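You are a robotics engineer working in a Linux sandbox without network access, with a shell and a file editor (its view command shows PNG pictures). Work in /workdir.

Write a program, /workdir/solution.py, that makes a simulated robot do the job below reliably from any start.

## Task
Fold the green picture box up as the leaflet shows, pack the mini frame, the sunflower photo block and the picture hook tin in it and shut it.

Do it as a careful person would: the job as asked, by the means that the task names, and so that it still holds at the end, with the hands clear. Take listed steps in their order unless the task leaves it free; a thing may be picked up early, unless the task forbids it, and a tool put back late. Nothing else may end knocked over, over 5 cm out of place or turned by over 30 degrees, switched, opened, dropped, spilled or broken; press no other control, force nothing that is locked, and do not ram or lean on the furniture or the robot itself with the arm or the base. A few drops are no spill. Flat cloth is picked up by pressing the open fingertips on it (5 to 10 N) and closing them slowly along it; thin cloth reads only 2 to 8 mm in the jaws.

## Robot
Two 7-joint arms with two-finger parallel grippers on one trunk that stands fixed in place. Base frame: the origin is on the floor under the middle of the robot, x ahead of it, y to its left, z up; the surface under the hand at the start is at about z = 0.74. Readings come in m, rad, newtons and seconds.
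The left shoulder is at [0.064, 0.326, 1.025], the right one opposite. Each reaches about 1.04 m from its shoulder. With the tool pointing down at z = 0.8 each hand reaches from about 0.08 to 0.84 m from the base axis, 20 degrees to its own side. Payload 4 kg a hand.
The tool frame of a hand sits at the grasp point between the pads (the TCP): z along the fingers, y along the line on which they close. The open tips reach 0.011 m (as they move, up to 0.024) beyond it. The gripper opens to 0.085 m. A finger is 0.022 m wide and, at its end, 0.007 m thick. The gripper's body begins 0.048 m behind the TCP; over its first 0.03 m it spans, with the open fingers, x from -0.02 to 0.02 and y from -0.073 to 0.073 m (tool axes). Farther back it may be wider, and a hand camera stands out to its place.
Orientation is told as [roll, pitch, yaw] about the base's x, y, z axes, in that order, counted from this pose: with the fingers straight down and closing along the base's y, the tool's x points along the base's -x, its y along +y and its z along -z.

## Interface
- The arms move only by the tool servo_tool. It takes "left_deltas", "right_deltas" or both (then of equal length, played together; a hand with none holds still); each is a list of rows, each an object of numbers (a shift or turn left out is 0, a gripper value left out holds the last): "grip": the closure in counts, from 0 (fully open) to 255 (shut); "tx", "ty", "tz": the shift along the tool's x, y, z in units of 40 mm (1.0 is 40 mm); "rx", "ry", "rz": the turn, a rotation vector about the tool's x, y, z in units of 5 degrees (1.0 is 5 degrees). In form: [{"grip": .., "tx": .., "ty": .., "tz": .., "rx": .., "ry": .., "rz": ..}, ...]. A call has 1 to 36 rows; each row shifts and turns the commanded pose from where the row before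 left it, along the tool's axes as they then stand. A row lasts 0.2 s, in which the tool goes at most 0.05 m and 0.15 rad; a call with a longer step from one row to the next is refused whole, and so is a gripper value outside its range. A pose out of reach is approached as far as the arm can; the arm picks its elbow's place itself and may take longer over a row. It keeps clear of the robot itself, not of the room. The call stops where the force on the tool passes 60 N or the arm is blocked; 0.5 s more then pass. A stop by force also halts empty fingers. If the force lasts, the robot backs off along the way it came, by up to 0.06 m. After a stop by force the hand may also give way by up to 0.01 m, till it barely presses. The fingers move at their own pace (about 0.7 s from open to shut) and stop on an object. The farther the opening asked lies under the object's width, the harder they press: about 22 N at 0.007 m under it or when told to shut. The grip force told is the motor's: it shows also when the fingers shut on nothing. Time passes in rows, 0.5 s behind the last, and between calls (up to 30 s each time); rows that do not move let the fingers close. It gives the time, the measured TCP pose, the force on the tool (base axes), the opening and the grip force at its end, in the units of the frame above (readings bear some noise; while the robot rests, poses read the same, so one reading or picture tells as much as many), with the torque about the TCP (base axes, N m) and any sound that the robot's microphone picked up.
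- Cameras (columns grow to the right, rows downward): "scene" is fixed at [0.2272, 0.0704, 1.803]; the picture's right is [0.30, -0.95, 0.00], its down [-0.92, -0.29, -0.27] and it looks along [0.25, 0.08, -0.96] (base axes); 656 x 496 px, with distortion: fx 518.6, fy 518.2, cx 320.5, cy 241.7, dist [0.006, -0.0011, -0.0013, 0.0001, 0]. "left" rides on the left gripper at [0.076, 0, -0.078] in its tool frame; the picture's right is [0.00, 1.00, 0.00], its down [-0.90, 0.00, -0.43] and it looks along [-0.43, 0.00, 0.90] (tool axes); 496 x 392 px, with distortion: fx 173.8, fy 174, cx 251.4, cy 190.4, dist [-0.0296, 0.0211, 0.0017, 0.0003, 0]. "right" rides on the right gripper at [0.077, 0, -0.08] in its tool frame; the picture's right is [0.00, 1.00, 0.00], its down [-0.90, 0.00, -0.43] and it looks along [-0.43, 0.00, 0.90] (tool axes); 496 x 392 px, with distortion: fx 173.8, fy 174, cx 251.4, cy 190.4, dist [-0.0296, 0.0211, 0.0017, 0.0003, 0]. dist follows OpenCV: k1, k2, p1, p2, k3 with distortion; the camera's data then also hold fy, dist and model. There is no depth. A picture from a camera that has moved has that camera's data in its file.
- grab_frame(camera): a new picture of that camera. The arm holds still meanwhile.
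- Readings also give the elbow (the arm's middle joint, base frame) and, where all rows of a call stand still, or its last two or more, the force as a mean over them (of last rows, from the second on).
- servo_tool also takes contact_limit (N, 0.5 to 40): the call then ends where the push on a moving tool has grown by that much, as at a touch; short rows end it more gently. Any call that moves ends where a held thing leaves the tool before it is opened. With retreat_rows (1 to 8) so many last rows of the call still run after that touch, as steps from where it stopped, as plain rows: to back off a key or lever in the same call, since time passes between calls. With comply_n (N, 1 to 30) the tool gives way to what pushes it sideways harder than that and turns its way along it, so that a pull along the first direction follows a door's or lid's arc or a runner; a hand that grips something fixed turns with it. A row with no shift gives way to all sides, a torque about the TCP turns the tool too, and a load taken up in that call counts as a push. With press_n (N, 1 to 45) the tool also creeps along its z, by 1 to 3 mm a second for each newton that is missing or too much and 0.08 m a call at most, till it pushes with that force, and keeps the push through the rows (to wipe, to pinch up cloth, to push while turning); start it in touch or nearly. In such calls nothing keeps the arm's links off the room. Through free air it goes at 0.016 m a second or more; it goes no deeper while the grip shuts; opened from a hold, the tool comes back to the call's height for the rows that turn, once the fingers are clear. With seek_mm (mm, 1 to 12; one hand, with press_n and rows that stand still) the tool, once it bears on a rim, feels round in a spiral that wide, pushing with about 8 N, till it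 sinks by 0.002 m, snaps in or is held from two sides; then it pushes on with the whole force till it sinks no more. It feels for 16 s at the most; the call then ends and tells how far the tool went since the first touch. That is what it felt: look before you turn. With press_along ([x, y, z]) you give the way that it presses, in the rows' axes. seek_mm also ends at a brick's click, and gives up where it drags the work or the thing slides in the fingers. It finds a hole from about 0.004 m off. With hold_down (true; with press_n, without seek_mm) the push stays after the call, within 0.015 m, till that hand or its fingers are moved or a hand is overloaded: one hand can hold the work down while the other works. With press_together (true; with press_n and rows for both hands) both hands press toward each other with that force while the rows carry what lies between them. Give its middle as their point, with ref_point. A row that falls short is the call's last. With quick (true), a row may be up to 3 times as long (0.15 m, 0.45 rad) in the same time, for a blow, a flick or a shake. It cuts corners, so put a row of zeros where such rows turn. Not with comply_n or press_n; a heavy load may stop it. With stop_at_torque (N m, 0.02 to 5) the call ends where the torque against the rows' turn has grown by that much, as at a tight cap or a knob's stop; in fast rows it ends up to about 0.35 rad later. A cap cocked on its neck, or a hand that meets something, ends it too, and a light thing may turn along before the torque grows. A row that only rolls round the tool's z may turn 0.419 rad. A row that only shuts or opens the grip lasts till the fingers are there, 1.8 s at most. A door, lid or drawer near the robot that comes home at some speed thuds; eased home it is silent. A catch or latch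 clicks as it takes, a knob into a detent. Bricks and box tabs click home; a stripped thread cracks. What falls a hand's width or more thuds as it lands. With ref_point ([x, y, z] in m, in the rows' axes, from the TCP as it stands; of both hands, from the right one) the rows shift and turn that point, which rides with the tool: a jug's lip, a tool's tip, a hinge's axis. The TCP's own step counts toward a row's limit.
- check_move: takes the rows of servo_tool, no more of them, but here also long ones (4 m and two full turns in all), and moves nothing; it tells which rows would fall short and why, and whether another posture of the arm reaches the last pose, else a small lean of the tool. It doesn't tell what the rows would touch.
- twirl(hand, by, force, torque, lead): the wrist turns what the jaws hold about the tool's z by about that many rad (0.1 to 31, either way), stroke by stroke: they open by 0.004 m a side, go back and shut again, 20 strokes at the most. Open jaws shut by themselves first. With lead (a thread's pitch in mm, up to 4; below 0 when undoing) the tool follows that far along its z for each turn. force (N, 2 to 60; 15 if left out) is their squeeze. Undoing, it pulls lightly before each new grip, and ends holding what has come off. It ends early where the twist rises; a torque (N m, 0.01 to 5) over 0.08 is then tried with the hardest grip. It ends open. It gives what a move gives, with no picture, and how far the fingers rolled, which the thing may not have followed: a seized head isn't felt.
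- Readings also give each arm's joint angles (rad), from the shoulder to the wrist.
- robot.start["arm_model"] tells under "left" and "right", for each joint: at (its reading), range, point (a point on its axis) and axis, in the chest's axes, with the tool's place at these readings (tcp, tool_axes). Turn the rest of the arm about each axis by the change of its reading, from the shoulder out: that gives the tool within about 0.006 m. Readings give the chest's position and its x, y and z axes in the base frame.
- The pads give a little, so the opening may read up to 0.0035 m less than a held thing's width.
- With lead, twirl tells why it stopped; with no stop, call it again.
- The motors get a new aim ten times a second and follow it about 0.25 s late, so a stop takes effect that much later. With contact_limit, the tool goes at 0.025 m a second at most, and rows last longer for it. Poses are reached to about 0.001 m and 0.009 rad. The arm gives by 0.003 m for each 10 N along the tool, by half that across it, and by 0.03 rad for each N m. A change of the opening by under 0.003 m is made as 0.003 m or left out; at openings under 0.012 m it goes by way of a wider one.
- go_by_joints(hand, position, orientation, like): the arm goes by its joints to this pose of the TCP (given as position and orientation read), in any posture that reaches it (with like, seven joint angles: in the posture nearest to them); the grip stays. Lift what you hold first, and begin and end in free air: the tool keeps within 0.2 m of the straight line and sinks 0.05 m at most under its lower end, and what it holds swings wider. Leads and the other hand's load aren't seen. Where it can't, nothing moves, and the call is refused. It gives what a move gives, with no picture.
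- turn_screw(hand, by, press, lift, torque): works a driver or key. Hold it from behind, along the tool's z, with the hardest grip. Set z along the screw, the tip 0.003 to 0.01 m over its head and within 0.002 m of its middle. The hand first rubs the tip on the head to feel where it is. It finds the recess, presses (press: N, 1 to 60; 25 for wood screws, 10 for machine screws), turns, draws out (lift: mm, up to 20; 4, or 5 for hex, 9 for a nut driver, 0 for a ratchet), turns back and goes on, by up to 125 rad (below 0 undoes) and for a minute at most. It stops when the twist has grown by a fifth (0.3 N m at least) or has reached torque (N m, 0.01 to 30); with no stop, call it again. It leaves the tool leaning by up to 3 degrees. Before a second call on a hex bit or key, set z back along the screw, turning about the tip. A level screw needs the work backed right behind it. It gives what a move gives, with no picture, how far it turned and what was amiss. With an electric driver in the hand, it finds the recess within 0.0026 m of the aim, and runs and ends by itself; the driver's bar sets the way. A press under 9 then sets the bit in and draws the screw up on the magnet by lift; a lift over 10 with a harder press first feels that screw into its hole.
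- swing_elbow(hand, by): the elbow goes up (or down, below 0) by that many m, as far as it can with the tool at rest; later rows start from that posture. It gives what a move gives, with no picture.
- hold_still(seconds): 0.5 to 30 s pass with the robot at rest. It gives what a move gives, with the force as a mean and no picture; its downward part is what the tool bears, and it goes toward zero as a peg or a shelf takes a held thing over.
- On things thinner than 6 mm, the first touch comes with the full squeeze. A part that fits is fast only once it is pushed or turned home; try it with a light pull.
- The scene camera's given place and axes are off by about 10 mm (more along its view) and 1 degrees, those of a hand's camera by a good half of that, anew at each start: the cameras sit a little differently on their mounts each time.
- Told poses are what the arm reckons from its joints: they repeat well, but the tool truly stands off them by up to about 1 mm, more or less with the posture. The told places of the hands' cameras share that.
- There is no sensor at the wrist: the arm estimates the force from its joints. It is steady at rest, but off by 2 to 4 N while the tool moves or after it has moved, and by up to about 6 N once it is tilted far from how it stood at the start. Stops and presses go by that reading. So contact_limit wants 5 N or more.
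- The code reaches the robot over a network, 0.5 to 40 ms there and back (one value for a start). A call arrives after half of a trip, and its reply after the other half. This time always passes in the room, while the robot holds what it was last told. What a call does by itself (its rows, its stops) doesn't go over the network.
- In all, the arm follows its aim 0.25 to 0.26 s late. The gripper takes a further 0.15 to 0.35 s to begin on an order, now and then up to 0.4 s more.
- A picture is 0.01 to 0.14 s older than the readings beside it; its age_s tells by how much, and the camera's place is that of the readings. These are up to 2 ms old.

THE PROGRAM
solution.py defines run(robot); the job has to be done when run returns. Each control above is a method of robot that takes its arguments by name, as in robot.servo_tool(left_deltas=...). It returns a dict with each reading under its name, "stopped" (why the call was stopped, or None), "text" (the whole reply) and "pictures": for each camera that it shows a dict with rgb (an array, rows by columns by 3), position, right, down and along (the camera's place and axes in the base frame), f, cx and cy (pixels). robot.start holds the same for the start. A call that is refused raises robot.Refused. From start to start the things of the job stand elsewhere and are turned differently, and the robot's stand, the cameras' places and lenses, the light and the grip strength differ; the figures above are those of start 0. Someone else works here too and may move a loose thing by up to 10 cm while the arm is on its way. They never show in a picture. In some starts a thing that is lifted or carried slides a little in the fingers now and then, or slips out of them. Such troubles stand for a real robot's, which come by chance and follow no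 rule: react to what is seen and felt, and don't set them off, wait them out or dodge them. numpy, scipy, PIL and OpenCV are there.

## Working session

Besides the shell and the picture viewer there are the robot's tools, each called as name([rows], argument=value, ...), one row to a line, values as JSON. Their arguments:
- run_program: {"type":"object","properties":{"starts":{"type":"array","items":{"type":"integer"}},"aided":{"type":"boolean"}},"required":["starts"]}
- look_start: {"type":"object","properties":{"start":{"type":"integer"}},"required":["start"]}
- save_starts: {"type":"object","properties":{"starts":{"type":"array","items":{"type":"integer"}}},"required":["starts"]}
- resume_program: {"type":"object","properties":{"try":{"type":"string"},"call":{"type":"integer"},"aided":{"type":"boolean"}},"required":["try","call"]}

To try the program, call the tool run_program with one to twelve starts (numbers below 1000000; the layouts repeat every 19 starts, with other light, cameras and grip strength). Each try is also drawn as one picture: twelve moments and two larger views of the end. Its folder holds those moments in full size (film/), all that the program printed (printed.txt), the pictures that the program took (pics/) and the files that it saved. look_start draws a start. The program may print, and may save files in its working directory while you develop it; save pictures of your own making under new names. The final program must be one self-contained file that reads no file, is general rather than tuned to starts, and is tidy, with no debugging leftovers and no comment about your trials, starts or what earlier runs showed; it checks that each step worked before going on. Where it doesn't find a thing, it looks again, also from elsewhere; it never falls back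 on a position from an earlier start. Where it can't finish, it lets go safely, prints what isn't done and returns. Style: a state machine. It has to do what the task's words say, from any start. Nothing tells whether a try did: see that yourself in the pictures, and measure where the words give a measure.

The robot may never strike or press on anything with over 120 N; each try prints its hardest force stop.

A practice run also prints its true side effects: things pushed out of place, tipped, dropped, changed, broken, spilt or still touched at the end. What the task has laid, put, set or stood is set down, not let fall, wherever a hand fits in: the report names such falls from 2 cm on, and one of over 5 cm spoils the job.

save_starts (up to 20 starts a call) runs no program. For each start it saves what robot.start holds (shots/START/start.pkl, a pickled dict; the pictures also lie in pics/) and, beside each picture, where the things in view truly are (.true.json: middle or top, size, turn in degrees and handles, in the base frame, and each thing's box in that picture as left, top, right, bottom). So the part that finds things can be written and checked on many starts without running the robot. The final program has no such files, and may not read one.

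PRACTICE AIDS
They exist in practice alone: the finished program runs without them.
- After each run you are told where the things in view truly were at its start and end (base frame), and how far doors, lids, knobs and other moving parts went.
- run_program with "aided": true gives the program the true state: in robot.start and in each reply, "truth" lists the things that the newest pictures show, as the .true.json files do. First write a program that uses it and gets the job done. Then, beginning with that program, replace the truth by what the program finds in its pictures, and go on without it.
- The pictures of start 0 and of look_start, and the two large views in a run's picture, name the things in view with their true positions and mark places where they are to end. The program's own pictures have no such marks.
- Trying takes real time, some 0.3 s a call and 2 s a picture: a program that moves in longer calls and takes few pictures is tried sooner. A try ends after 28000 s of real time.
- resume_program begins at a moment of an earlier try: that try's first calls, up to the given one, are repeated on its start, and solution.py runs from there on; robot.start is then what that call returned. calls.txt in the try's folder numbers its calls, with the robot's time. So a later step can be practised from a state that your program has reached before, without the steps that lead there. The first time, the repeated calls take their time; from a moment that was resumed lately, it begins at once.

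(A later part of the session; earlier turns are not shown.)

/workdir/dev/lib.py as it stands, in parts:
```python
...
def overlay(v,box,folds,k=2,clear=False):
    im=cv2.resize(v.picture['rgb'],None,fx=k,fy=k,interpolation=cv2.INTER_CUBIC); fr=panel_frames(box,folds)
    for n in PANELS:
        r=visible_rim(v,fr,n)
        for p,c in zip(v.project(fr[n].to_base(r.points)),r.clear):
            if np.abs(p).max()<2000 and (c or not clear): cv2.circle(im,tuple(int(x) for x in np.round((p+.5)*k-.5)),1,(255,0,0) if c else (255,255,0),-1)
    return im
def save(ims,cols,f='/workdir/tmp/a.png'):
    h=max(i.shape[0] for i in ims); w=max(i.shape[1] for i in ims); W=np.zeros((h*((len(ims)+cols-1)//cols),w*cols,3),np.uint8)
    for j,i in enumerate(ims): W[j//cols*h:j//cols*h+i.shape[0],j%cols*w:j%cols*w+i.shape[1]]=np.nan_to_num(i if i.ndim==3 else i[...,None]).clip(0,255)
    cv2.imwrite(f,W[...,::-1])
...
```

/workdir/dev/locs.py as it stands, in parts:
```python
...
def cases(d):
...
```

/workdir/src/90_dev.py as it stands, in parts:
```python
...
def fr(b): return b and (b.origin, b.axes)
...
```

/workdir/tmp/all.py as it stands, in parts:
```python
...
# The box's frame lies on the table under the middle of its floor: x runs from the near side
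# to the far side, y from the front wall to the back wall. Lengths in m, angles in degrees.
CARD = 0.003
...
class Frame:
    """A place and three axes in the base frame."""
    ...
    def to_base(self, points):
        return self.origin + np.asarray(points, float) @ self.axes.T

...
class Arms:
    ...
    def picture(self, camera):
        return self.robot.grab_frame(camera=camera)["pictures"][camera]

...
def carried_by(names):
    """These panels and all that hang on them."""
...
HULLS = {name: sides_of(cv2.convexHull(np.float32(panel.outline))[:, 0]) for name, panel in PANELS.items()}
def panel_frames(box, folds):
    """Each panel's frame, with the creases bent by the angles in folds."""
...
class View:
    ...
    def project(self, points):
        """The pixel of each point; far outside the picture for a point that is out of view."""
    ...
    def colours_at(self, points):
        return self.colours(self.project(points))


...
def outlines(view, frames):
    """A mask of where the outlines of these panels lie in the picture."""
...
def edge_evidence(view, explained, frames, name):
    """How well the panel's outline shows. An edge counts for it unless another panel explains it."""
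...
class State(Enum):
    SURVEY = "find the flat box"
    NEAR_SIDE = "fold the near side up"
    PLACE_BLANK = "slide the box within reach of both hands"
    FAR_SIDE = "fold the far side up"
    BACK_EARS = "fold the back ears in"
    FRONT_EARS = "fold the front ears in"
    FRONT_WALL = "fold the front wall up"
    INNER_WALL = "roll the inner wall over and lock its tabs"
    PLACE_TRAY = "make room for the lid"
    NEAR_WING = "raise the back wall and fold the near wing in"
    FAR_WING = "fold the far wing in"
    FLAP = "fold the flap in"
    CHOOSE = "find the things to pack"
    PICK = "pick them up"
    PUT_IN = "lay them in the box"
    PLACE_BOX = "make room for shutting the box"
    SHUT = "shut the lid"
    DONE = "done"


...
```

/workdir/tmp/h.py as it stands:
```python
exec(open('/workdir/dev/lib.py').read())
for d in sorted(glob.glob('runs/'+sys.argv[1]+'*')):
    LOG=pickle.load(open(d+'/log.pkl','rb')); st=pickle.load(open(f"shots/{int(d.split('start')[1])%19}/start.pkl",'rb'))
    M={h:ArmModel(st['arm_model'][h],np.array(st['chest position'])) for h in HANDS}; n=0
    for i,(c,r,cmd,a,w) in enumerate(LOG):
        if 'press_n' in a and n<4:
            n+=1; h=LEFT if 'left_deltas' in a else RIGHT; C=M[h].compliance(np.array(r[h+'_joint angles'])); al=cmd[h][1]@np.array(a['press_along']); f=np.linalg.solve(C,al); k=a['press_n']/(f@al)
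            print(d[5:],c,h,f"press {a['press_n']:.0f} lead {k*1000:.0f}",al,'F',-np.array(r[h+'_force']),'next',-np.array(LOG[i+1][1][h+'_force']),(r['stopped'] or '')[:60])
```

```bash
cd /workdir && cat > dev/tr.sh <<'EOF'
#!/bin/bash
# tr.sh RUN FROM TO : compact trace between two patterns
awk -v a="$2" -v b="$3" '$0~a && !d{p=1} p&&$0~b{print; p=0; d=1} p' /workdir/runs/$1/trace.txt | grep -v "stops so far\|^[0-9]* [0-9]*s [a-z_]*:[0-9]* $\|can: row 1 \[" | sed -E 's/ [0-9]+s / /; s/0\.74[12],//; s/; the commanded.*//; s/0\.([0-9]{3})/\1/g' | cut -c1-170
EOF
chmod +x dev/tr.sh; for r in 2 5 9 3; do echo start $r; dev/tr.sh 056_start$r "== FAR_WING" "LOC"; done; dev/tr.sh 056_start2 "bend_wing" "LOC"
```

```text
start 2
== FAR_WING try 0 after call 204
205 take_wing:1049  |l 122.9,230.6,157.2 F0,-1,-1 g84.8
206 take_wing:1051 bw=50 lid=38 |l 122.2,102.5,189.6 F0,-2,-0 g84.8
207 take_wing:1053 bw=48 lid=40 |l 124.4,141.1,179.4 F-2,3,-1 g3.2
208 take_wing:1057 box=485,160,747,-5,3 bw=83 lid=5 |l 124.5,102.2,203.4 F-1,-5,14 g2.9
209 bend_wing:1062 box=485,160,743,-5,1 bw=80 lid=13 Fw=130 |l 72.8,77.5,200.6 F-2,-1,11 g3.2
211 bend_wing:1064 box=485,159,-5,0 bw=46 lid=51 Fw=75 |l 101.0,91.0,181.0 F-1,-4,-7 g3.2
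213 bend_wing:1067 bw=50 lid=33 |l 100.8,121.2,191.3 F-0,-1,-2 g2.9
214 bend_wing:1068 bw=33 lid=14 Fw=73 |l 100.8,118.8,193.4 F0,-1,-0 g19.9
215 bend_wing:1069  |l 105.1,109.6,224.0 F-0,-2,0 g19.9
216 squeeze_wing:1087  |l 150.8,72.0,189.5 F-1,-0,-1 g60.0
217 squeeze_wing:1088  |l 151.1,71.2,189.4 F0,-0,-0 g60.0
218 squeeze_wing:1089 box=481,161,-2,0 bw=49 lid=34 Fw=106 fl=-1 |l 122.6,122.4,195.1 F-8,-2,-1 g59.5
219 squeeze_wing:1091 bw=50 lid=30 Fw=98 |l 108.8,122.0,193.0 F-5,-1,-0 g36.7
220 squeeze_wing:1092 lid=29 Fw=96 |l 100.5,117.8,195.1 F-4,-2,-0 g31.9
221 squeeze_wing:1093 bw=51 Fw=118 |l 90.3,120.8,195.5 F-7,-1,0 g25.2
222 squeeze_wing:1094 bw=34 lid=14 Fw=73 |l 80.2,127.8,195.3 F-1,-1,0 g12.0
223 squeeze_wing:1095 box=481,160,-3,0 
224 squeeze_wing:1096 box=482,160,-3,0 bw=31 lid=12 |l 11.7,198.9,309.1 F-1,-0,-0 g85.2
225 check_lid:1529  |l 11.7,199.0,308.6 F-1,-0,-1 g85.2
228 LOC 4822,1594,-2.8 err 0.2,-0.5,-0.0 bw=24/31 lid=20/12 Fw=70/73
start 5
== FAR_WING try 0 after call 212
213 take_wing:1049 box=563,205,5,0  |l 120.6,215.7,168.3 F-1,0,-0 g85.3
214 take_wing:1051 bw=48 lid=41 |l 120.9,101.7,193.1 F-2,-1,-0 g85.3
215 take_wing:1053  |l 122.9,141.7,183.5 F-0,3,-0 g2.9
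216 take_wing:1057 box=564,205,745,5,2 bw=81 lid=8 |l 122.5,104.8,204.2 F-1,-1,12 g2.9
217 bend_wing:1062 box=563,205,5,1 bw=79 lid=16 Fw=129 |l 73.0,79.4,202.9 F-6,-2,7 g3.1
218 bend_wing:1063 box=562,205,5,0 
219 bend_wing:1064 box=563,205,5,0 bw=40 lid=58 Fw=74 |l 99.7,91.0,180.5 F1,-3,-5 g2.9
221 bend_wing:1067 bw=46 lid=39 |l 99.8,122.6,191.9 F-1,-2,-4 g2.9
222 bend_wing:1068 bw=34 lid=16 Fw=73 |l 100.1,122.1,192.1 F-1,-1,-0 g20.0
223 bend_wing:1069  |l 103.8,110.2,223.5 F-2,-2,-0 g20.0
224 squeeze_wing:1087  |l 149.9,72.6,189.6 F-0,0,-2 g60.1
225 squeeze_wing:1088  |l 150.0,72.3,190.0 F-2,-1,0 g60.1
226 squeeze_wing:1089 box=556,208,9,0 bw=50 lid=36 Fw=86 fl=-5 |l 127.7,119.1,195.3 F-10,-3,-3 g59.5
227 squeeze_wing:1091 bw=54 lid=29 fl=-1 |l 113.4,118.1,193.0 F-3,-1,1 g36.9
228 squeeze_wing:1092 Fw=83 |l 105.2,112.7,195.2 F-2,-0,2 g31.7
229 squeeze_wing:1093 lid=28 Fw=111 |l 95.5,116.7,195.3 F-6,-1,1 g24.7
230 squeeze_wing:1094 bw=51 lid=26 Fw=118 |l 86.0,124.0,195.9 F-5,-1,-1 g12.0
232 squeeze_wing:1096 bw=32 lid=14 Fw=73 |l 18.4,195.6,310.1 F-2,-1,-1 g84.8
233 check_lid:1529  |l 18.5,195.8,309.2 F-1,-1,-2 g84.8
236 LOC 5583,2079,8.7 err 2.2,-0.5,0.0 bw=26/32 lid=22/14 Fw=78/73
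start 9
== FAR_WING try 0 after call 200
201 take_wing:1049  |l 120.8,215.0,167.4 F1,1,-2 g84.7
202 take_wing:1051 bw=47 lid=40 |l 120.6,102.2,192.4 F1,1,0 g84.7
203 take_wing:1053 box=488,194,-1,0  |l 123.8,140.4,182.4 F1,2,-0 g3.3
204 take_wing:1057 box=489,193,746,-1,2 bw=81 lid=8 |l 123.3,103.5,204.7 F1,-3,12 g2.9
205 bend_wing:1062 box=489,193,743,-1,1 bw=78 lid=16 Fw=129 |l 71.6,79.4,202.1 F-4,-0,8 g3.3
206 bend_wing:1063 box=488,193,743,-1,1 
207 bend_wing:1064 box=489,192,-2,0 bw=42 lid=55 Fw=74 |l 99.8,94.2,181.8 F-1,-2,-6 g3.3
209 bend_wing:1067 box=488,192,-2,0 bw=48 lid=35 |l 100.4,124.1,192.9 F-2,-1,-3 g3.3
210 bend_wing:1068 bw=33 lid=15 Fw=73 |l 100.6,121.2,194.2 F2,-1,-2 g20.0
211 bend_wing:1069  |l 104.3,111.4,224.8 F-0,-0,-3 g20.0
212 squeeze_wing:1087  |l 150.3,73.6,191.0 F-1,0,-0 g60.1
213 squeeze_wing:1088  |l 150.6,73.5,190.3 F-1,1,1 g60.1
214 squeeze_wing:1089 box=483,195,2,0 bw=47 lid=38 Fw=89 fl=-4 |l 126.3,121.4,195.4 F-8,-0,-3 g59.6
215 squeeze_wing:1091 bw=51 lid=32 fl=-1 |l 111.5,121.2,193.4 F-2,0,1 g37.6
216 squeeze_wing:1092  |l 103.3,115.7,195.0 F-2,1,-1 g31.7
217 squeeze_wing:1093 lid=31 Fw=114 |l 93.3,119.9,195.6 F-6,1,-2 g24.9
218 squeeze_wing:1094 bw=48 lid=28 Fw=118 |l 84.2,126.7,194.9 F-2,1,-1 g12.1
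220 squeeze_wing:1096 bw=31 lid=14 Fw=73 |l 18.1,198.6,308.7 F-2,0,-1 g85.1
221 check_lid:1529 box=483,195,1,0  |l 16.0,199.1,309.4 F1,0,-1 g85.1
224 LOC 4824,1953,1.2 err -0.6,0.3,-0.2 bw=24/31 lid=22/14 Fw=70/73
start 3
== FAR_WING try 0 after call 194
195 take_wing:1049 box=523,131,-4,0  |l 121.7,207.0,169.7 F1,-0,0 g84.9
196 take_wing:1051 bw=47 lid=42 |l 122.6,98.5,191.7 F0,-1,0 g84.9
197 take_wing:1053 box=523,131,-3,0  |l 125.3,139.0,182.4 F-2,3,-0 g2.7
198 take_wing:1057 box=524,130,745,-4,2 bw=83 lid=7 |l 124.1,102.6,202.4 F-1,-3,14 g3.3
199 bend_wing:1062 box=523,130,-4,0 bw=81 lid=12 Fw=129 |l 73.8,77.8,201.9 F-4,-0,8 g3.6
201 bend_wing:1064 bw=40 lid=58 Fw=74 |l 101.0,88.5,180.1 F4,-2,-6 g2.7
203 bend_wing:1067 bw=46 lid=40 |l 101.2,118.8,191.8 F3,-0,-2 g3.3
204 bend_wing:1068 bw=36 lid=20 Fw=73 |l 101.8,118.8,191.6 F-0,-1,-1 g20.1
205 bend_wing:1069  |l 105.7,108.3,222.7 F1,0,-0 g20.1
206 squeeze_wing:1087  |l 151.4,69.7,187.6 F-0,0,0 g60.0
207 squeeze_wing:1088  |l 151.9,69.4,188.2 F1,0,0 g60.0
208 squeeze_wing:1089 bw=55 lid=34 |l 112.5,125.5,194.3 F-1,-1,-1 g60.0
209 squeeze_wing:1091 Fw=75 |l 101.7,126.5,194.1 F-0,-1,-0 g36.9
210 squeeze_wing:1092 bw=59 lid=29 Fw=107 |l 95.0,121.3,195.2 F-3,0,2 g31.5
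211 squeeze_wing:1093 box=522,130,-3,0 bw=56 lid=32 Fw=129 fl=-0 |l 84.9,123.4,195.1 F-5,-0,1 g26.1
212 squeeze_wing:1094 bw=55 lid=34 Fw=158 fl=1 |l 77.0,130.0,194.8 F-3,1,-0 g13.5
213 squeeze_wing:1095 box=521,130,-3,0 
214 squeeze_wing:1096 bw=38 lid=21 Fw=94 |l 7.6,199.0,310.2 F-2,0,0 g85.2
215 check_lid:1529  |l 7.5,199.5,309.5 F0,0,-1 g85.2
218 LOC 5228,1287,-3.1 err 1.8,-1.2,-0.1 bw=30/38 lid=28/21 Fw=92/94
184 bend_wing:1062 box=482,160,-3,0 bw=76 lid=19 Nw=128 |l -73.5,78.7,205.6 F7,-1,5 g3.6
185 bend_wing:1063 box=483,160,-3,0 
186 bend_wing:1064 box=483,160,-3,0 bw=37 lid=62 Nw=75 |l -100.0,92.0,181.3 F-2,-4,-6 g2.9
187 bend_wing:1066 box=482,160,-3,0 
188 bend_wing:1067 bw=42 lid=44 |l -99.1,122.3,193.0 F-1,-1,-1 g2.9
189 bend_wing:1068 bw=32 lid=22 Nw=73 |l -98.4,122.3,193.3 F1,-1,-1 g19.9
190 bend_wing:1069 box=482,159,-3,0  |l -105.3,106.1,222.4 F-0,-1,-0 g19.9
191 squeeze_wing:1087  |l -149.9,71.7,191.0 F-0,-2,-1 g60.0
192 squeeze_wing:1088  |l -150.3,71.7,191.0 F-0,-2,-1 g60.0
193 squeeze_wing:1089 box=485,160,-4,0 bw=52 lid=37 |l -116.5,128.4,194.0 F0,-1,0 g60.0
194 squeeze_wing:1091  |l -104.4,129.0,193.5 F1,-0,0 g36.7
195 squeeze_wing:1092 bw=56 lid=32 Nw=101 |l -98.2,123.6,195.0 F3,-0,1 g31.6
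196 squeeze_wing:1093 bw=55 lid=33 Nw=125 |l -87.9,126.9,194.5 F5,1,0 g26.0
197 squeeze_wing:1094 box=485,160,-5,0 bw=53 lid=36 Nw=156 |l -79.9,131.8,194.3 F1,1,0 g13.2
   >> stopped in row 4 (left hand): the held thing left the tool
198 squeeze_wing:1094  |l -79.8,132.0,194.3 F5,1,1 g13.2
200 squeeze_wing:1096 bw=34 lid=23 Nw=92 |l -7.8,201.1,309.7 F-0,-1,-1 g84.8
201 check_lid:1529  |l -8.4,201.4,309.8 F-1,-0,-1 g84.8
204 LOC 4856,1587,-4.7 err 0.7,-1.3,0.0 bw=28/34 lid=28/23 Nw=92/92
```

```bash
cd /workdir && for r in 15 4; do dev/tr.sh 056_start$r "== INNER_WALL" "release"| sed 's/box=[^ ]* //'; done; for r in 2 3 5 9 13 17; do dev/tr.sh 056_start$r "clamp_front" "release" | grep -o "\(fw\|wt\|iw\)=[0-9]*\| F-\?[0-9][^ ]* g[0-9]*" | tr '\n' ' ' | sed 's/ F[-0-9]*,/ /g; s/\(g[0-9]*\)/\1;/g'; echo; done; dev/tr.sh 056_start15 "== CHOOSE" "== PLACE_BOX" | grep -v "LOC\|choose\|park\|pic " | sed -n 1,70p
```

```text
== INNER_WALL try 0 after call 145
146 roll_front:956  |r -0.3,-216.2,111.5 F1,-2,2 g0.0
147 roll_front:957 NF=89 FF=88 fw=86 wt=5 iw=4 |r 0.3,-109.8,95.0 F-1,2,0 g0.0
148 roll_front:959 Ns=79 Fs=80 NF=120 FF=117 fw=94 wt=55 iw=20 |r 0.3,-59.7,64.7 F2,11,-14 g0.0
149 roll_front:960 Ns=80 Fs=81 FF=118 wt=58
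150 roll_front:961 NF=90 FF=90 fw=86 wt=47 iw=14 |r -0.2,-76.4,77.6 F-2,-0,-1 g0.0
151 roll_front:962 Ns=87 Fs=87 fw=88 wt=67 iw=89 |r 0.0,-70.2,23.0 F-3,-6,-4 g0.0
152 roll_front:963 iw=92
153 roll_front:964 Ns=86 Fs=81 NF=86 FF=85 fw=53 wt=38 iw=51 |r -0.5,-157.5,97.3 F0,-1,1 g0.0
154 clamp_front:973  |r 24.6,-153.8,102.9 F-1,-1,1 g45.0
155 clamp_front:974 NF=89 FF=89 fw=86 |r 24.9,-87.5,55.3 F-1,2,2 g45.3
156 clamp_front:975 Fs=82 NF=94 FF=92 fw=91 wt=26 iw=90 |r 25.2,-79.6,39.8 F3,4,-18 g48.4
157 clamp_front:976 Fs=83 NF=90 FF=90 fw=89 wt=29 iw=100 |r 25.2,-85.9,34.7 F2,2,-17 g36.3
158 clamp_front:977 Fs=84 wt=34 iw=107 |r 25.4,-90.1,33.4 F1,0,-17 g27.6
159 clamp_front:978 Fs=86 wt=42 iw=112 |r 25.4,-93.6,31.3 F-1,-2,-14 g20.5
160 clamp_front:980 Ns=88 Fs=88 fw=90 wt=60 iw=119 |r 25.5,-98.3,25.5 F-1,3,-8 g9.3
161 release:874  |l -1.6,39.8,6.5 F2,-2,-16 g87.1
== INNER_WALL try 0 after call 126
127 roll_front:956  |r -0.9,-216.0,112.1 F3,0,2 g0.0
128 roll_front:957 NF=89 FF=89 fw=86 wt=5 iw=4 |r -1.2,-108.3,94.9 F3,1,1 g0.0
129 roll_front:959 NF=108 FF=108 fw=93 wt=44 iw=36 |r -0.6,-57.1,63.7 F2,8,-15 g0.0
130 roll_front:960 Ns=82 Fs=82 wt=48 iw=39
131 roll_front:961 NF=87 FF=87 fw=79 wt=42 iw=30 |r -0.9,-75.6,77.4 F3,1,-2 g0.0
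132 roll_front:962 Ns=87 Fs=87 NF=89 FF=89 fw=88 wt=62 iw=91 |r -1.0,-68.4,24.1 F1,-5,-3 g0.0
133 roll_front:963 iw=93
134 roll_front:964 NF=87 FF=86 fw=46 wt=34 iw=51 |r -1.6,-156.3,97.8 F2,1,1 g0.0
135 clamp_front:973  |r 23.4,-151.9,104.0 F1,-1,0 g45.2
136 clamp_front:974 Fs=85 NF=89 FF=89 fw=86 wt=35 |r 23.9,-85.3,56.8 F2,3,-1 g45.2
137 clamp_front:975 NF=90 FF=91 fw=89 wt=51 iw=78 |r 23.5,-80.0,28.5 F3,2,-2 g45.2
138 clamp_front:976 NF=90 FF=90 iw=90 |r 23.4,-85.9,25.0 F2,-2,-1 g34.4
139 clamp_front:977 Fs=86 wt=52 iw=104 |r 23.5,-90.8,22.0 F-0,-2,1 g23.9
   >> stopped in row 3 (right hand): the held thing left the tool
140 clamp_front:977 iw=105 |r 23.4,-91.4,21.7 F1,-1,-3 g22.8
141 clamp_front:978 Ns=88 Fs=88 fw=90 wt=60 iw=120 |r 23.1,-97.4,19.8 F4,0,1 g9.1
142 release:874  |l -3.3,42.1,6.2 F4,-2,-11 g86.8
 -0,-0 g45; fw=83  3,-0 g45; fw=87 wt=42 iw=90  -1,-5 g45; fw=88 iw=102  -4,-1 g34; fw=89 wt=44 iw=113  -6,-1 g23; fw=91 wt=57 iw=122  -5,-2 g9; wt=58 iw=121  -5,-2 g9;  -2,-15 g86; 
 -0,-2 g45; fw=82  3,-4 g45; fw=87 wt=50 iw=82  1,-3 g45; fw=88 iw=95  -2,-2 g33; wt=52 iw=105  -3,-0 g23; fw=90 wt=60 iw=119  -1,-1 g9;  -1,-3 g9;  -0,-11 g86; 
 -1,0 g45; fw=87 wt=31 iw=54  1,0 g45; fw=90 wt=44 iw=82  0,-5 g46; fw=89 wt=43 iw=97  1,-6 g34; wt=46 iw=109  1,-5 g23; fw=91 wt=56 iw=122  2,-4 g9; wt=59 iw=121  -3,-8 g86; 
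 -1,-2 g45; fw=84  3,-2 g45; fw=88 wt=83 iw=46  -1,-3 g45; wt=88 iw=57  -2,-0 g31; fw=89 wt=91 iw=67  -3,1 g22; iw=68  -4,-1 g22; wt=80 iw=87  -6,0 g16; fw=90 wt=71 iw=110  -3,-2 g9;  -4,-17 g86; 
 -3,0 g44; fw=85  0,2 g45; fw=88 wt=54 iw=76  -0,-3 g45; wt=53 iw=91  1,-2 g33;  0,-2 g33; wt=55 iw=103  -5,-1 g23; fw=90 wt=62 iw=117  -4,0 g9;  -5,-10 g86; 
 -1,2 g44; fw=84  3,0 g45; fw=88 wt=52 iw=78  -1,-3 g45; iw=91  -3,-1 g34; iw=102  -2,-2 g25; wt=54 iw=104  -5,-0 g23; fw=90 wt=61 iw=119  -4,-0 g9;  -1,-7 g86; 
== CHOOSE try 0 after call 261
== PICK try 0 after call 266
267 pick:1585  |r 35.0,-256.2,73.6 F-1,0,0 g85.3
269 pick:1593  |r 35.5,-254.0,29.4 F-2,1,1 g74.1
270 pick:1594  |r 35.8,-254.0,10.1 F-3,2,-1 g74.1
271 pick:1596  |r 35.8,-254.0,5.0 F-2,2,-2 g53.9
== PUT_IN try 0 after call 271
272 put_in:1614  |r -39.3,39.6,75.4 F-2,-1,-0 g53.9
276 put_in:1617  |r -38.2,39.6,27.1 F-2,-2,0 g53.9
277 put_in:1619  |r -38.1,39.7,8.1 F-3,-1,-2 g53.9
278 put_in:1621 box=484,163,-5,0  |r -36.1,38.8,8.4 F-2,-1,-2 g62.0
279 put_in:1622  |r 2.8,-50.9,101.1 F-1,0,0 g84.9
== CHOOSE try 0 after call 280
== PICK try 0 after call 285
286 pick:1585  |r 274.6,-278.7,73.5 F-1,-0,-1 g82.2
288 pick:1593  |r 273.5,-277.7,29.6 F-3,-1,1 g71.9
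289 pick:1594  |r 273.3,-277.6,8.5 F-1,0,0 g71.9
290 pick:1596  |r 273.7,-276.7,5.0 F-2,-0,-1 g52.1
== PUT_IN try 0 after call 290
291 put_in:1614  |r 233.0,-222.6,73.0 F-2,-1,0 g42.8
   >> stopped in row 5 (right hand): the held thing left the tool
292 put_in:1614  |r 36.5,40.1,74.3 F-2,1,0 g42.8
!! the sunflower photo block is not in the jaws
293 let_go:1349  |l -122.5,207.7,319.5 F2,-1,1 g85.3
294 let_go:1350  |l -122.4,207.7,319.5 F2,-1,1 g85.3
295 let_go:1349  |r 36.6,39.2,79.5 F-2,1,-0 g67.9
296 let_go:1350  |r 36.7,39.2,189.1 F-2,1,1 g67.9
== CHOOSE try 1 after call 296
== PICK try 1 after call 301
302 pick:1585  |r 265.0,-280.2,73.4 F-0,0,1 g82.2
304 pick:1593  |r 265.4,-279.9,29.0 F-1,1,-2 g71.9
305 pick:1594  |r 265.7,-280.2,9.5 F-2,1,0 g71.9
306 pick:1596  |r 266.0,-280.8,3.1 F-2,1,0 g42.8
!! the sunflower photo block is not in the jaws
307 let_go:1349  |l -123.3,207.3,319.9 F1,-1,1 g85.3
308 let_go:1350  |l -123.3,207.3,319.9 F1,-0,1 g85.3
309 let_go:1349  |r 265.7,-280.2,8.2 F-2,1,0 g67.9
310 let_go:1350  |r 265.2,-280.9,118.4 F-1,0,-2 g67.9
== CHOOSE try 2 after call 310
== PICK try 2 after call 315
316 pick:1585  |r 243.2,-376.5,73.3 F-2,1,3 g82.2
318 pick:1593  |r 242.7,-378.1,29.6 F-1,1,1 g71.9
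319 pick:1594  |r 242.0,-378.1,9.2 F-1,-1,1 g71.9
320 pick:1596  |r 242.1,-378.4,5.3 F-1,-2,1 g52.1
== PUT_IN try 1 after call 320
321 put_in:1614  |r 36.0,39.0,76.4 F-1,-1,-0 g52.1
325 put_in:1617  |r 35.9,39.6,27.7 F-1,1,1 g52.1
326 put_in:1619  |r 37.3,39.8,17.0 F-1,1,0 g52.1
   >> stopped in row 1 (right hand): the force on the tool changed by as much as was asked
327 put_in:1621  |r 37.3,39.6,18.9 F-1,0,1 g60.8
328 put_in:1622  |r 2.2,-50.9,99.4 F-1,-2,3 g85.3
== CHOOSE try 0 after call 329
== PICK try 0 after call 334
335 pick:1585  |r 137.2,-297.2,72.5 F-3,1,-1 g81.2
337 pick:1593  |r 136.4,-296.8,29.9 F-2,1,-2 g71.3
338 pick:1594  |r 136.6,-296.6,9.2 F-0,-0,-2 g71.3
339 pick:1596  |r 136.6,-296.7,4.6 F-0,0,-2 g50.8
== PUT_IN try 0 after call 339
340 put_in:1614  |r -0.1,-31.3,76.4 F0,-0,4 g50.8
344 put_in:1617  |r 0.3,-31.2,29.2 F-1,-1,1 g50.8
345 put_in:1619  |r -0.8,-31.1,8.4 F-2,-0,-0 g50.8
346 put_in:1621  |r -0.8,-31.1,10.2 F-2,-1,-0 g59.2
347 put_in:1622  |r 0.9,-49.8,102.2 F-1,-1,2 g85.3
== PLACE_BOX try 0 after call 348
```

```bash
cd /workdir && python3 tmp/h.py 056 | awk '$7>38' | cut -c1-150; cat > dev/locerr.sh <<'EOF'
for d in runs/$1*; do echo -n "${d#*start}: "; grep LOC $d/trace.txt | awk '{split($5,e,","); o=""; if (e[1]^2+e[2]^2>4.5 || e[3]^2>0.5) o=$5; for(i=6;i<=NF;i++){split($i,a,"[=/]"); if((a[2]-a[3])^2>36) o=o" "$i} if(o!="") printf "%s:%s; ",$1,o}'; echo; done
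EOF
bash dev/locerr.sh 056; dev/tr.sh 056_start5 "== NEAR_SIDE try 1" "== PLACE_BL"
```

```text
056_start13 22 right press 39 lead 40 [-0.46 -0.14 -0.88] F [ -5.7  -4.  -33.5] next [ -7.   -3.2 -37.9] 
056_start15 22 right press 40 lead 40 [-0.33 -0.28 -0.9 ] F [ -5.   -7.  -33.5] next [ -4.   -7.  -38.4] 
056_start17 22 right press 39 lead 40 [-0.45 -0.18 -0.87] F [ -8.8  -4.9 -32. ] next [ -9.9  -4.7 -37. ] 
056_start4 22 right press 30 lead 44 [-0.46 -0.1  -0.88] F [ -2.   -0.5 -25.8] next [ -5.1  -3.  -29.4] 
056_start4 57 right press 37 lead 43 [-0.17 -0.42 -0.89] F [  0.9  -8.3 -33.7] next [  0.6  -8.  -35.6] 
056_start5 22 right press 33 lead 44 [-0.47 -0.06 -0.88] F [-1.8  0.5 -0.1] next [-2.7  0.3  0.5] stopped in row 3 (right hand): the arm was blocked; 
056_start5 31 right press 33 lead 45 [-0.44 -0.11 -0.89] F [ -5.2  -3.  -29. ] next [ -6.7  -3.6 -31.7] 
056_start9 22 right press 37 lead 40 [-0.3  -0.38 -0.87] F [ -8.   -5.9 -31.8] next [ -6.9  -6.  -35.8] 
13: 154: iw=84/94; 198: Nw=110/92; 231: fl=100/55; 
15: 85: FB=0/-8; 179: wt=90/80 iw=90/99; 256: fl=80/54; 379: lid=100/92; 
17: 154: iw=84/91; 230: fl=94/56; 322: lid=100/92; 
2: 60:-2.5,-0.4,-0.2; 68:-3.0,-0.7,-0.2; 75:-3.2,-1.1,-0.2; 83:-3.0,-0.4,-0.3; 91:-2.3,-0.4,-0.1; 101:-3.5,-1.1,-0.3; 160: iw=84/100; 228: bw=24/31 lid=20/12; 241: bw=24/32 lid=22/12 Fw=54/73; 254: bw=24/32 lid=22/12 Fw=60/73; 267: bw=24/32 lid=22/12 Fw=62/73; 280: bw=24/31 lid=20/12; 293:1.4,-3.0,-0.3 bw=24/32 lid=20/12; 306: bw=24/32 lid=22/12 Fw=62/73; 319: bw=24/32 lid=22/12; 332: bw=24/31 lid=20/12; 345: bw=24/32 lid=20/12 Fw=56/73; 358: bw=24/32 lid=22/12 Fw=62/73; 
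3: 96:-1.8,-1.2,-0.5; 194:0.9,-2.1,-0.2; 218:1.8,-1.2,-0.1 bw=30/38 lid=28/21; 227:1.7,-2.3,-0.2; 237:0.9,-3.2,-0.2; 246:0.6,-3.4,-0.2; 256:1.0,-2.7,-0.4; 265:0.4,-2.8,-0.2; 275:1.0,-2.7,-0.4; 284:0.8,-2.6,-0.4; 293:0.7,-2.5,-0.5; 320: bw=110/89 lid=104/92; 
4: 101:-2.1,0.9,0.0; 109:-1.8,1.6,0.1; 126:-1.5,1.9,-0.0; 160: wt=90/78 iw=90/101; 227: bw=28/37 lid=30/20; 236: bw=26/33 lid=28/19; 274:0.6,0.6,1.0; 284:1.2,0.5,0.9; 330: lid=98/91; 
5: 168: iw=84/95; 236:2.2,-0.5,0.0 lid=22/14; 249: lid=20/13; 262:0.1,-0.5,0.8 bw=24/31 lid=22/14; 275: bw=24/31 lid=22/14; 288: bw=22/30 lid=22/13; 301: bw=24/31 lid=22/14; 314: bw=22/30 lid=22/13; 327: bw=22/30 lid=22/13; 340: bw=24/31 lid=22/13; 353: bw=24/31 lid=22/13; 366: bw=24/31 lid=22/13; 
9: 156: iw=84/91; 224: bw=24/31 lid=22/14; 237: bw=24/32 lid=22/13; 250:-0.4,0.1,-0.9 bw=24/31 lid=20/13; 263: bw=22/31 lid=22/13; 276: lid=20/13; 289:-1.0,-0.4,-0.8 lid=20/13; 302:-1.0,-0.7,-0.9 bw=24/31 lid=22/14; 315: bw=24/31 lid=22/14; 328: lid=20/13; 341: bw=24/31 lid=22/13; 354: lid=20/13; 
== NEAR_SIDE try 1 after call 27
28 hold:867  |r 44.7,-33.4,17.2 F-1,-1,0 g85.3
29 hold:868 box=647,175,17,0  |r 42.7,-32.0,7.3 F-4,-3,-20 g86.3
30 hold:868  |r 42.3,-31.7,7.2 F-4,-1,-18 g86.3
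31 hold:868  |r 41.0,-31.3,6.9 F-6,-1,-29 g86.8
34 LOC 6473,1757,17.3 err 0.5,0.6,0.1 Ns=2/0
35 pry_side:896  |l -111.8,1.5,13.1 F-0,1,-0 g85.3
36 catch_edge:885  |l -106.4,1.6,1.1 F15,2,-1 g85.5
37 pry_side:899 Ns=4 |l -106.0,1.7,4.5 F14,1,0 g85.5
38 pry_side:901 Ns=38 |l -95.1,1.9,33.4 F12,1,-3 g85.5
39 pry_side:903 Ns=14 |l -113.5,1.0,71.5 F-0,0,-0 g85.3
42 LOC 6473,1756,17.2 err 0.5,0.5,0.1 Ns=8/14
43 fold_side:907  |l -112.4,80.7,12.3 F-0,0,1 g85.3
44 fold_side:908 Ns=142 NF=-15 NB=-15 |l -19.5,80.9,29.1 F5,-0,-14 g85.5
45 fold_side:912 Ns=146 NF=-27 NB=-27
46 fold_side:913 Ns=86 NF=-12 NB=-12 |l -68.8,80.6,86.7 F-1,-0,-1 g85.3
49 LOC 6472,1757,17.2 err 0.4,0.6,0.1 Ns=86/86
== PLACE_BLANK try 0 after call 49
```

```bash
cd /workdir && cat > tmp/v.py <<'EOF'
import sys; ARGS=sys.argv[1:]; sys.argv=sys.argv[:1]
exec(open('/workdir/dev/locs.py').read())
ims=[]
for a in ARGS:
    r,call,cams,*o=a.split(':'); c=[c for c in cases('runs/'+r) if c['call']==int(call)][0]; b=Frame(*c['after'][0])
    for k in cams:
        v=c['views'][int(k)]; f=c['tf'] if o==['t'] else c['after'][1]; im=overlay(v,b,f,3) if o!=['n'] else cv2.resize(v.picture['rgb'],None,fx=3,fy=3,interpolation=cv2.INTER_CUBIC)
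        P=np.vstack([v.project(fr.to_base(HULLS[n][0])) for n,fr in panel_frames(b,c['tf']).items()]); P=P[np.abs(P).max(1)<2000]
        lo=np.clip(P.min(0)-15,0,None); hi=np.minimum(P.max(0)+15,v.rgb.shape[1::-1]); im=im[int(lo[1]*3):int(hi[1]*3),int(lo[0]*3):int(hi[0]*3)]; s=420/max(im.shape[:2])
        ims.append(cv2.resize(im,None,fx=s,fy=s,interpolation=cv2.INTER_AREA))
save(ims,min(len(ims),4))
EOF
python3 tmp/v.py 056_start13:198:01 056_start13:231:01 056_start3:320:012 056_start2:75:1
```

```text
(no output)
```

View /workdir/tmp/a.png

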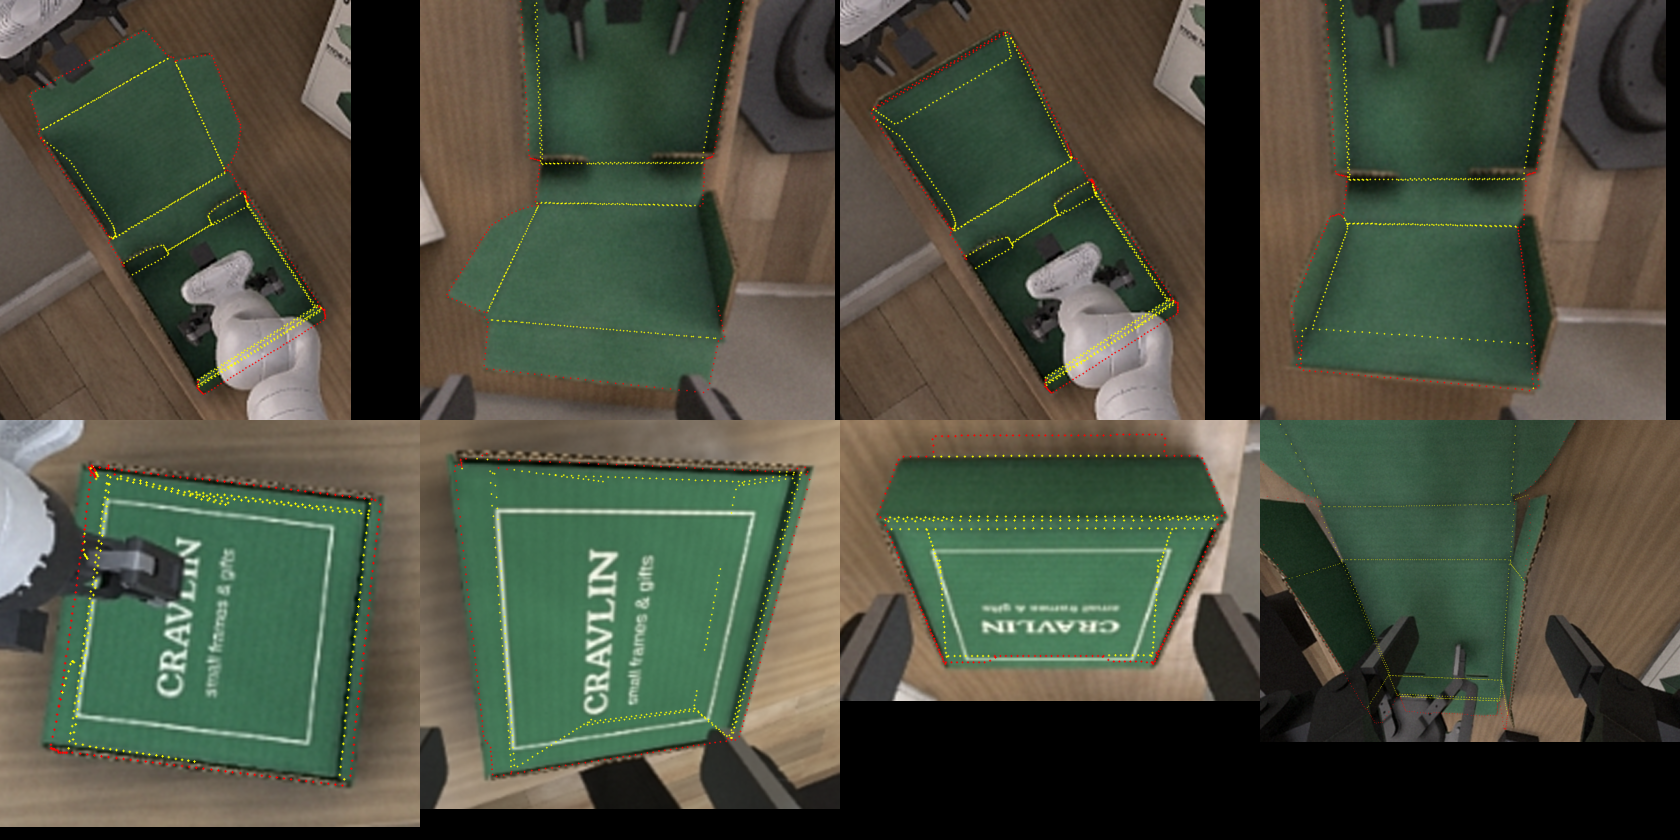

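```bash
cd /workdir && cat > tmp/c.py <<'EOF'
import sys; sys.argv=sys.argv[:1]
exec(open('/workdir/dev/locs.py').read())
for r,call,name,A in (('056_start13',198,'near wing',range(70,112,4)),('056_start13',231,'flap',range(40,112,5))):
    c=[c for c in cases('runs/'+r) if c['call']==call][0]; b=Frame(*c['after'][0]); folds=c['after'][1]
    sure={n:f for n,f in panel_frames(b,folds).items() if n not in carried_by(['back wall'])}; print(list(A),folds['back wall'],folds['lid'],c['tf']['back wall'],c['tf']['lid'])
    for v in c['views'][:2]:
        m=outlines(v,sure); print([int(edge_evidence(v,m,panel_frames(b,{**folds,name:a}),name)) for a in A])
for r in (3,4,13,15,17):
    c=list(cases(f'runs/056_start{r}'))[-1]; b=Frame(*c['true'][0]); b=Frame(*c['after'][0]); lid=panel_frames(b,c['tf'])['lid']; o=[]
    for v in c['views']:
        t=np.arange(-.012,.012,.0005); s=np.linspace(-.05,.05,30); res=[]
        for f in (lambda u,w:(-.075+u,.097+w),lambda u,w:(.075+u,.097+w),lambda u,w:(w,.018+u),lambda u,w:(w,.175+u)):
            col=v.colours_at(lid.to_base([[(*f(u,w),-CARD/2) for w in s] for u in t])); p=np.nanmedian(col[...,0],axis=1); res.append(f'{t[p.argmax()]*1000:.1f}({p.max()/np.median(p):.1f})')
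        o.append(' '.join(res))
    print(r,' | '.join(o))
EOF
python3 tmp/c.py
```

```text
[70, 74, 78, 82, 86, 90, 94, 98, 102, 106, 110] 32 34 32.3 33.1
[-18, -17, -15, -10, 10, 0, 0, 0, 36, 36, 36]
[-16, -15, -15, -14, -5, 19, 35, 26, -5, -3, 0]
[40, 45, 50, 55, 60, 65, 70, 75, 80, 85, 90, 95, 100, 105, 110] 30 30 33.2 27.3
[-15, -10, 5, 45, 43, 0, 32, 34, 34, 34, 35, 36, 37, 38, 39]
[-18, -19, -21, -5, 0, 4, 19, 23, 25, 29, 31, 32, 32, 31, 30]
3 1.5(2.4) -2.5(2.3) 2.5(2.3) -1.5(2.4) | 2.5(2.3) -2.0(2.9) 1.5(2.8) -3.0(2.2) | 1.5(2.2) -2.0(2.2) 1.5(1.9) -2.5(1.9)
4 2.0(2.4) -2.5(2.6) -10.5(1.2) -3.0(2.1) | 2.0(2.0) -2.0(2.3) 2.0(2.5) -2.0(2.1) | 1.5(2.0) -1.5(2.1) -2.5(1.3) -3.5(1.9)
13 2.5(2.1) -1.5(2.1) 2.0(2.1) -2.0(2.1) | 2.0(2.0) -1.5(2.6) 2.0(2.5) -2.0(2.1) | 2.0(2.2) -2.0(2.2) 5.0(1.2) -2.0(1.9)
15 1.5(2.3) -2.5(2.2) 1.0(2.5) -2.5(2.4) | 1.5(2.2) -2.5(2.7) 1.5(2.7) -2.0(2.4) | 2.0(1.9) -1.5(2.0) 0.5(1.2) -3.0(1.9)
17 2.0(2.3) -2.0(2.1) 1.5(2.2) -2.5(2.3) | 2.5(2.4) -2.0(2.8) 2.0(2.8) -2.0(2.5) | 1.5(2.2) -2.0(2.1) -1.5(1.2) -3.5(1.8)
```

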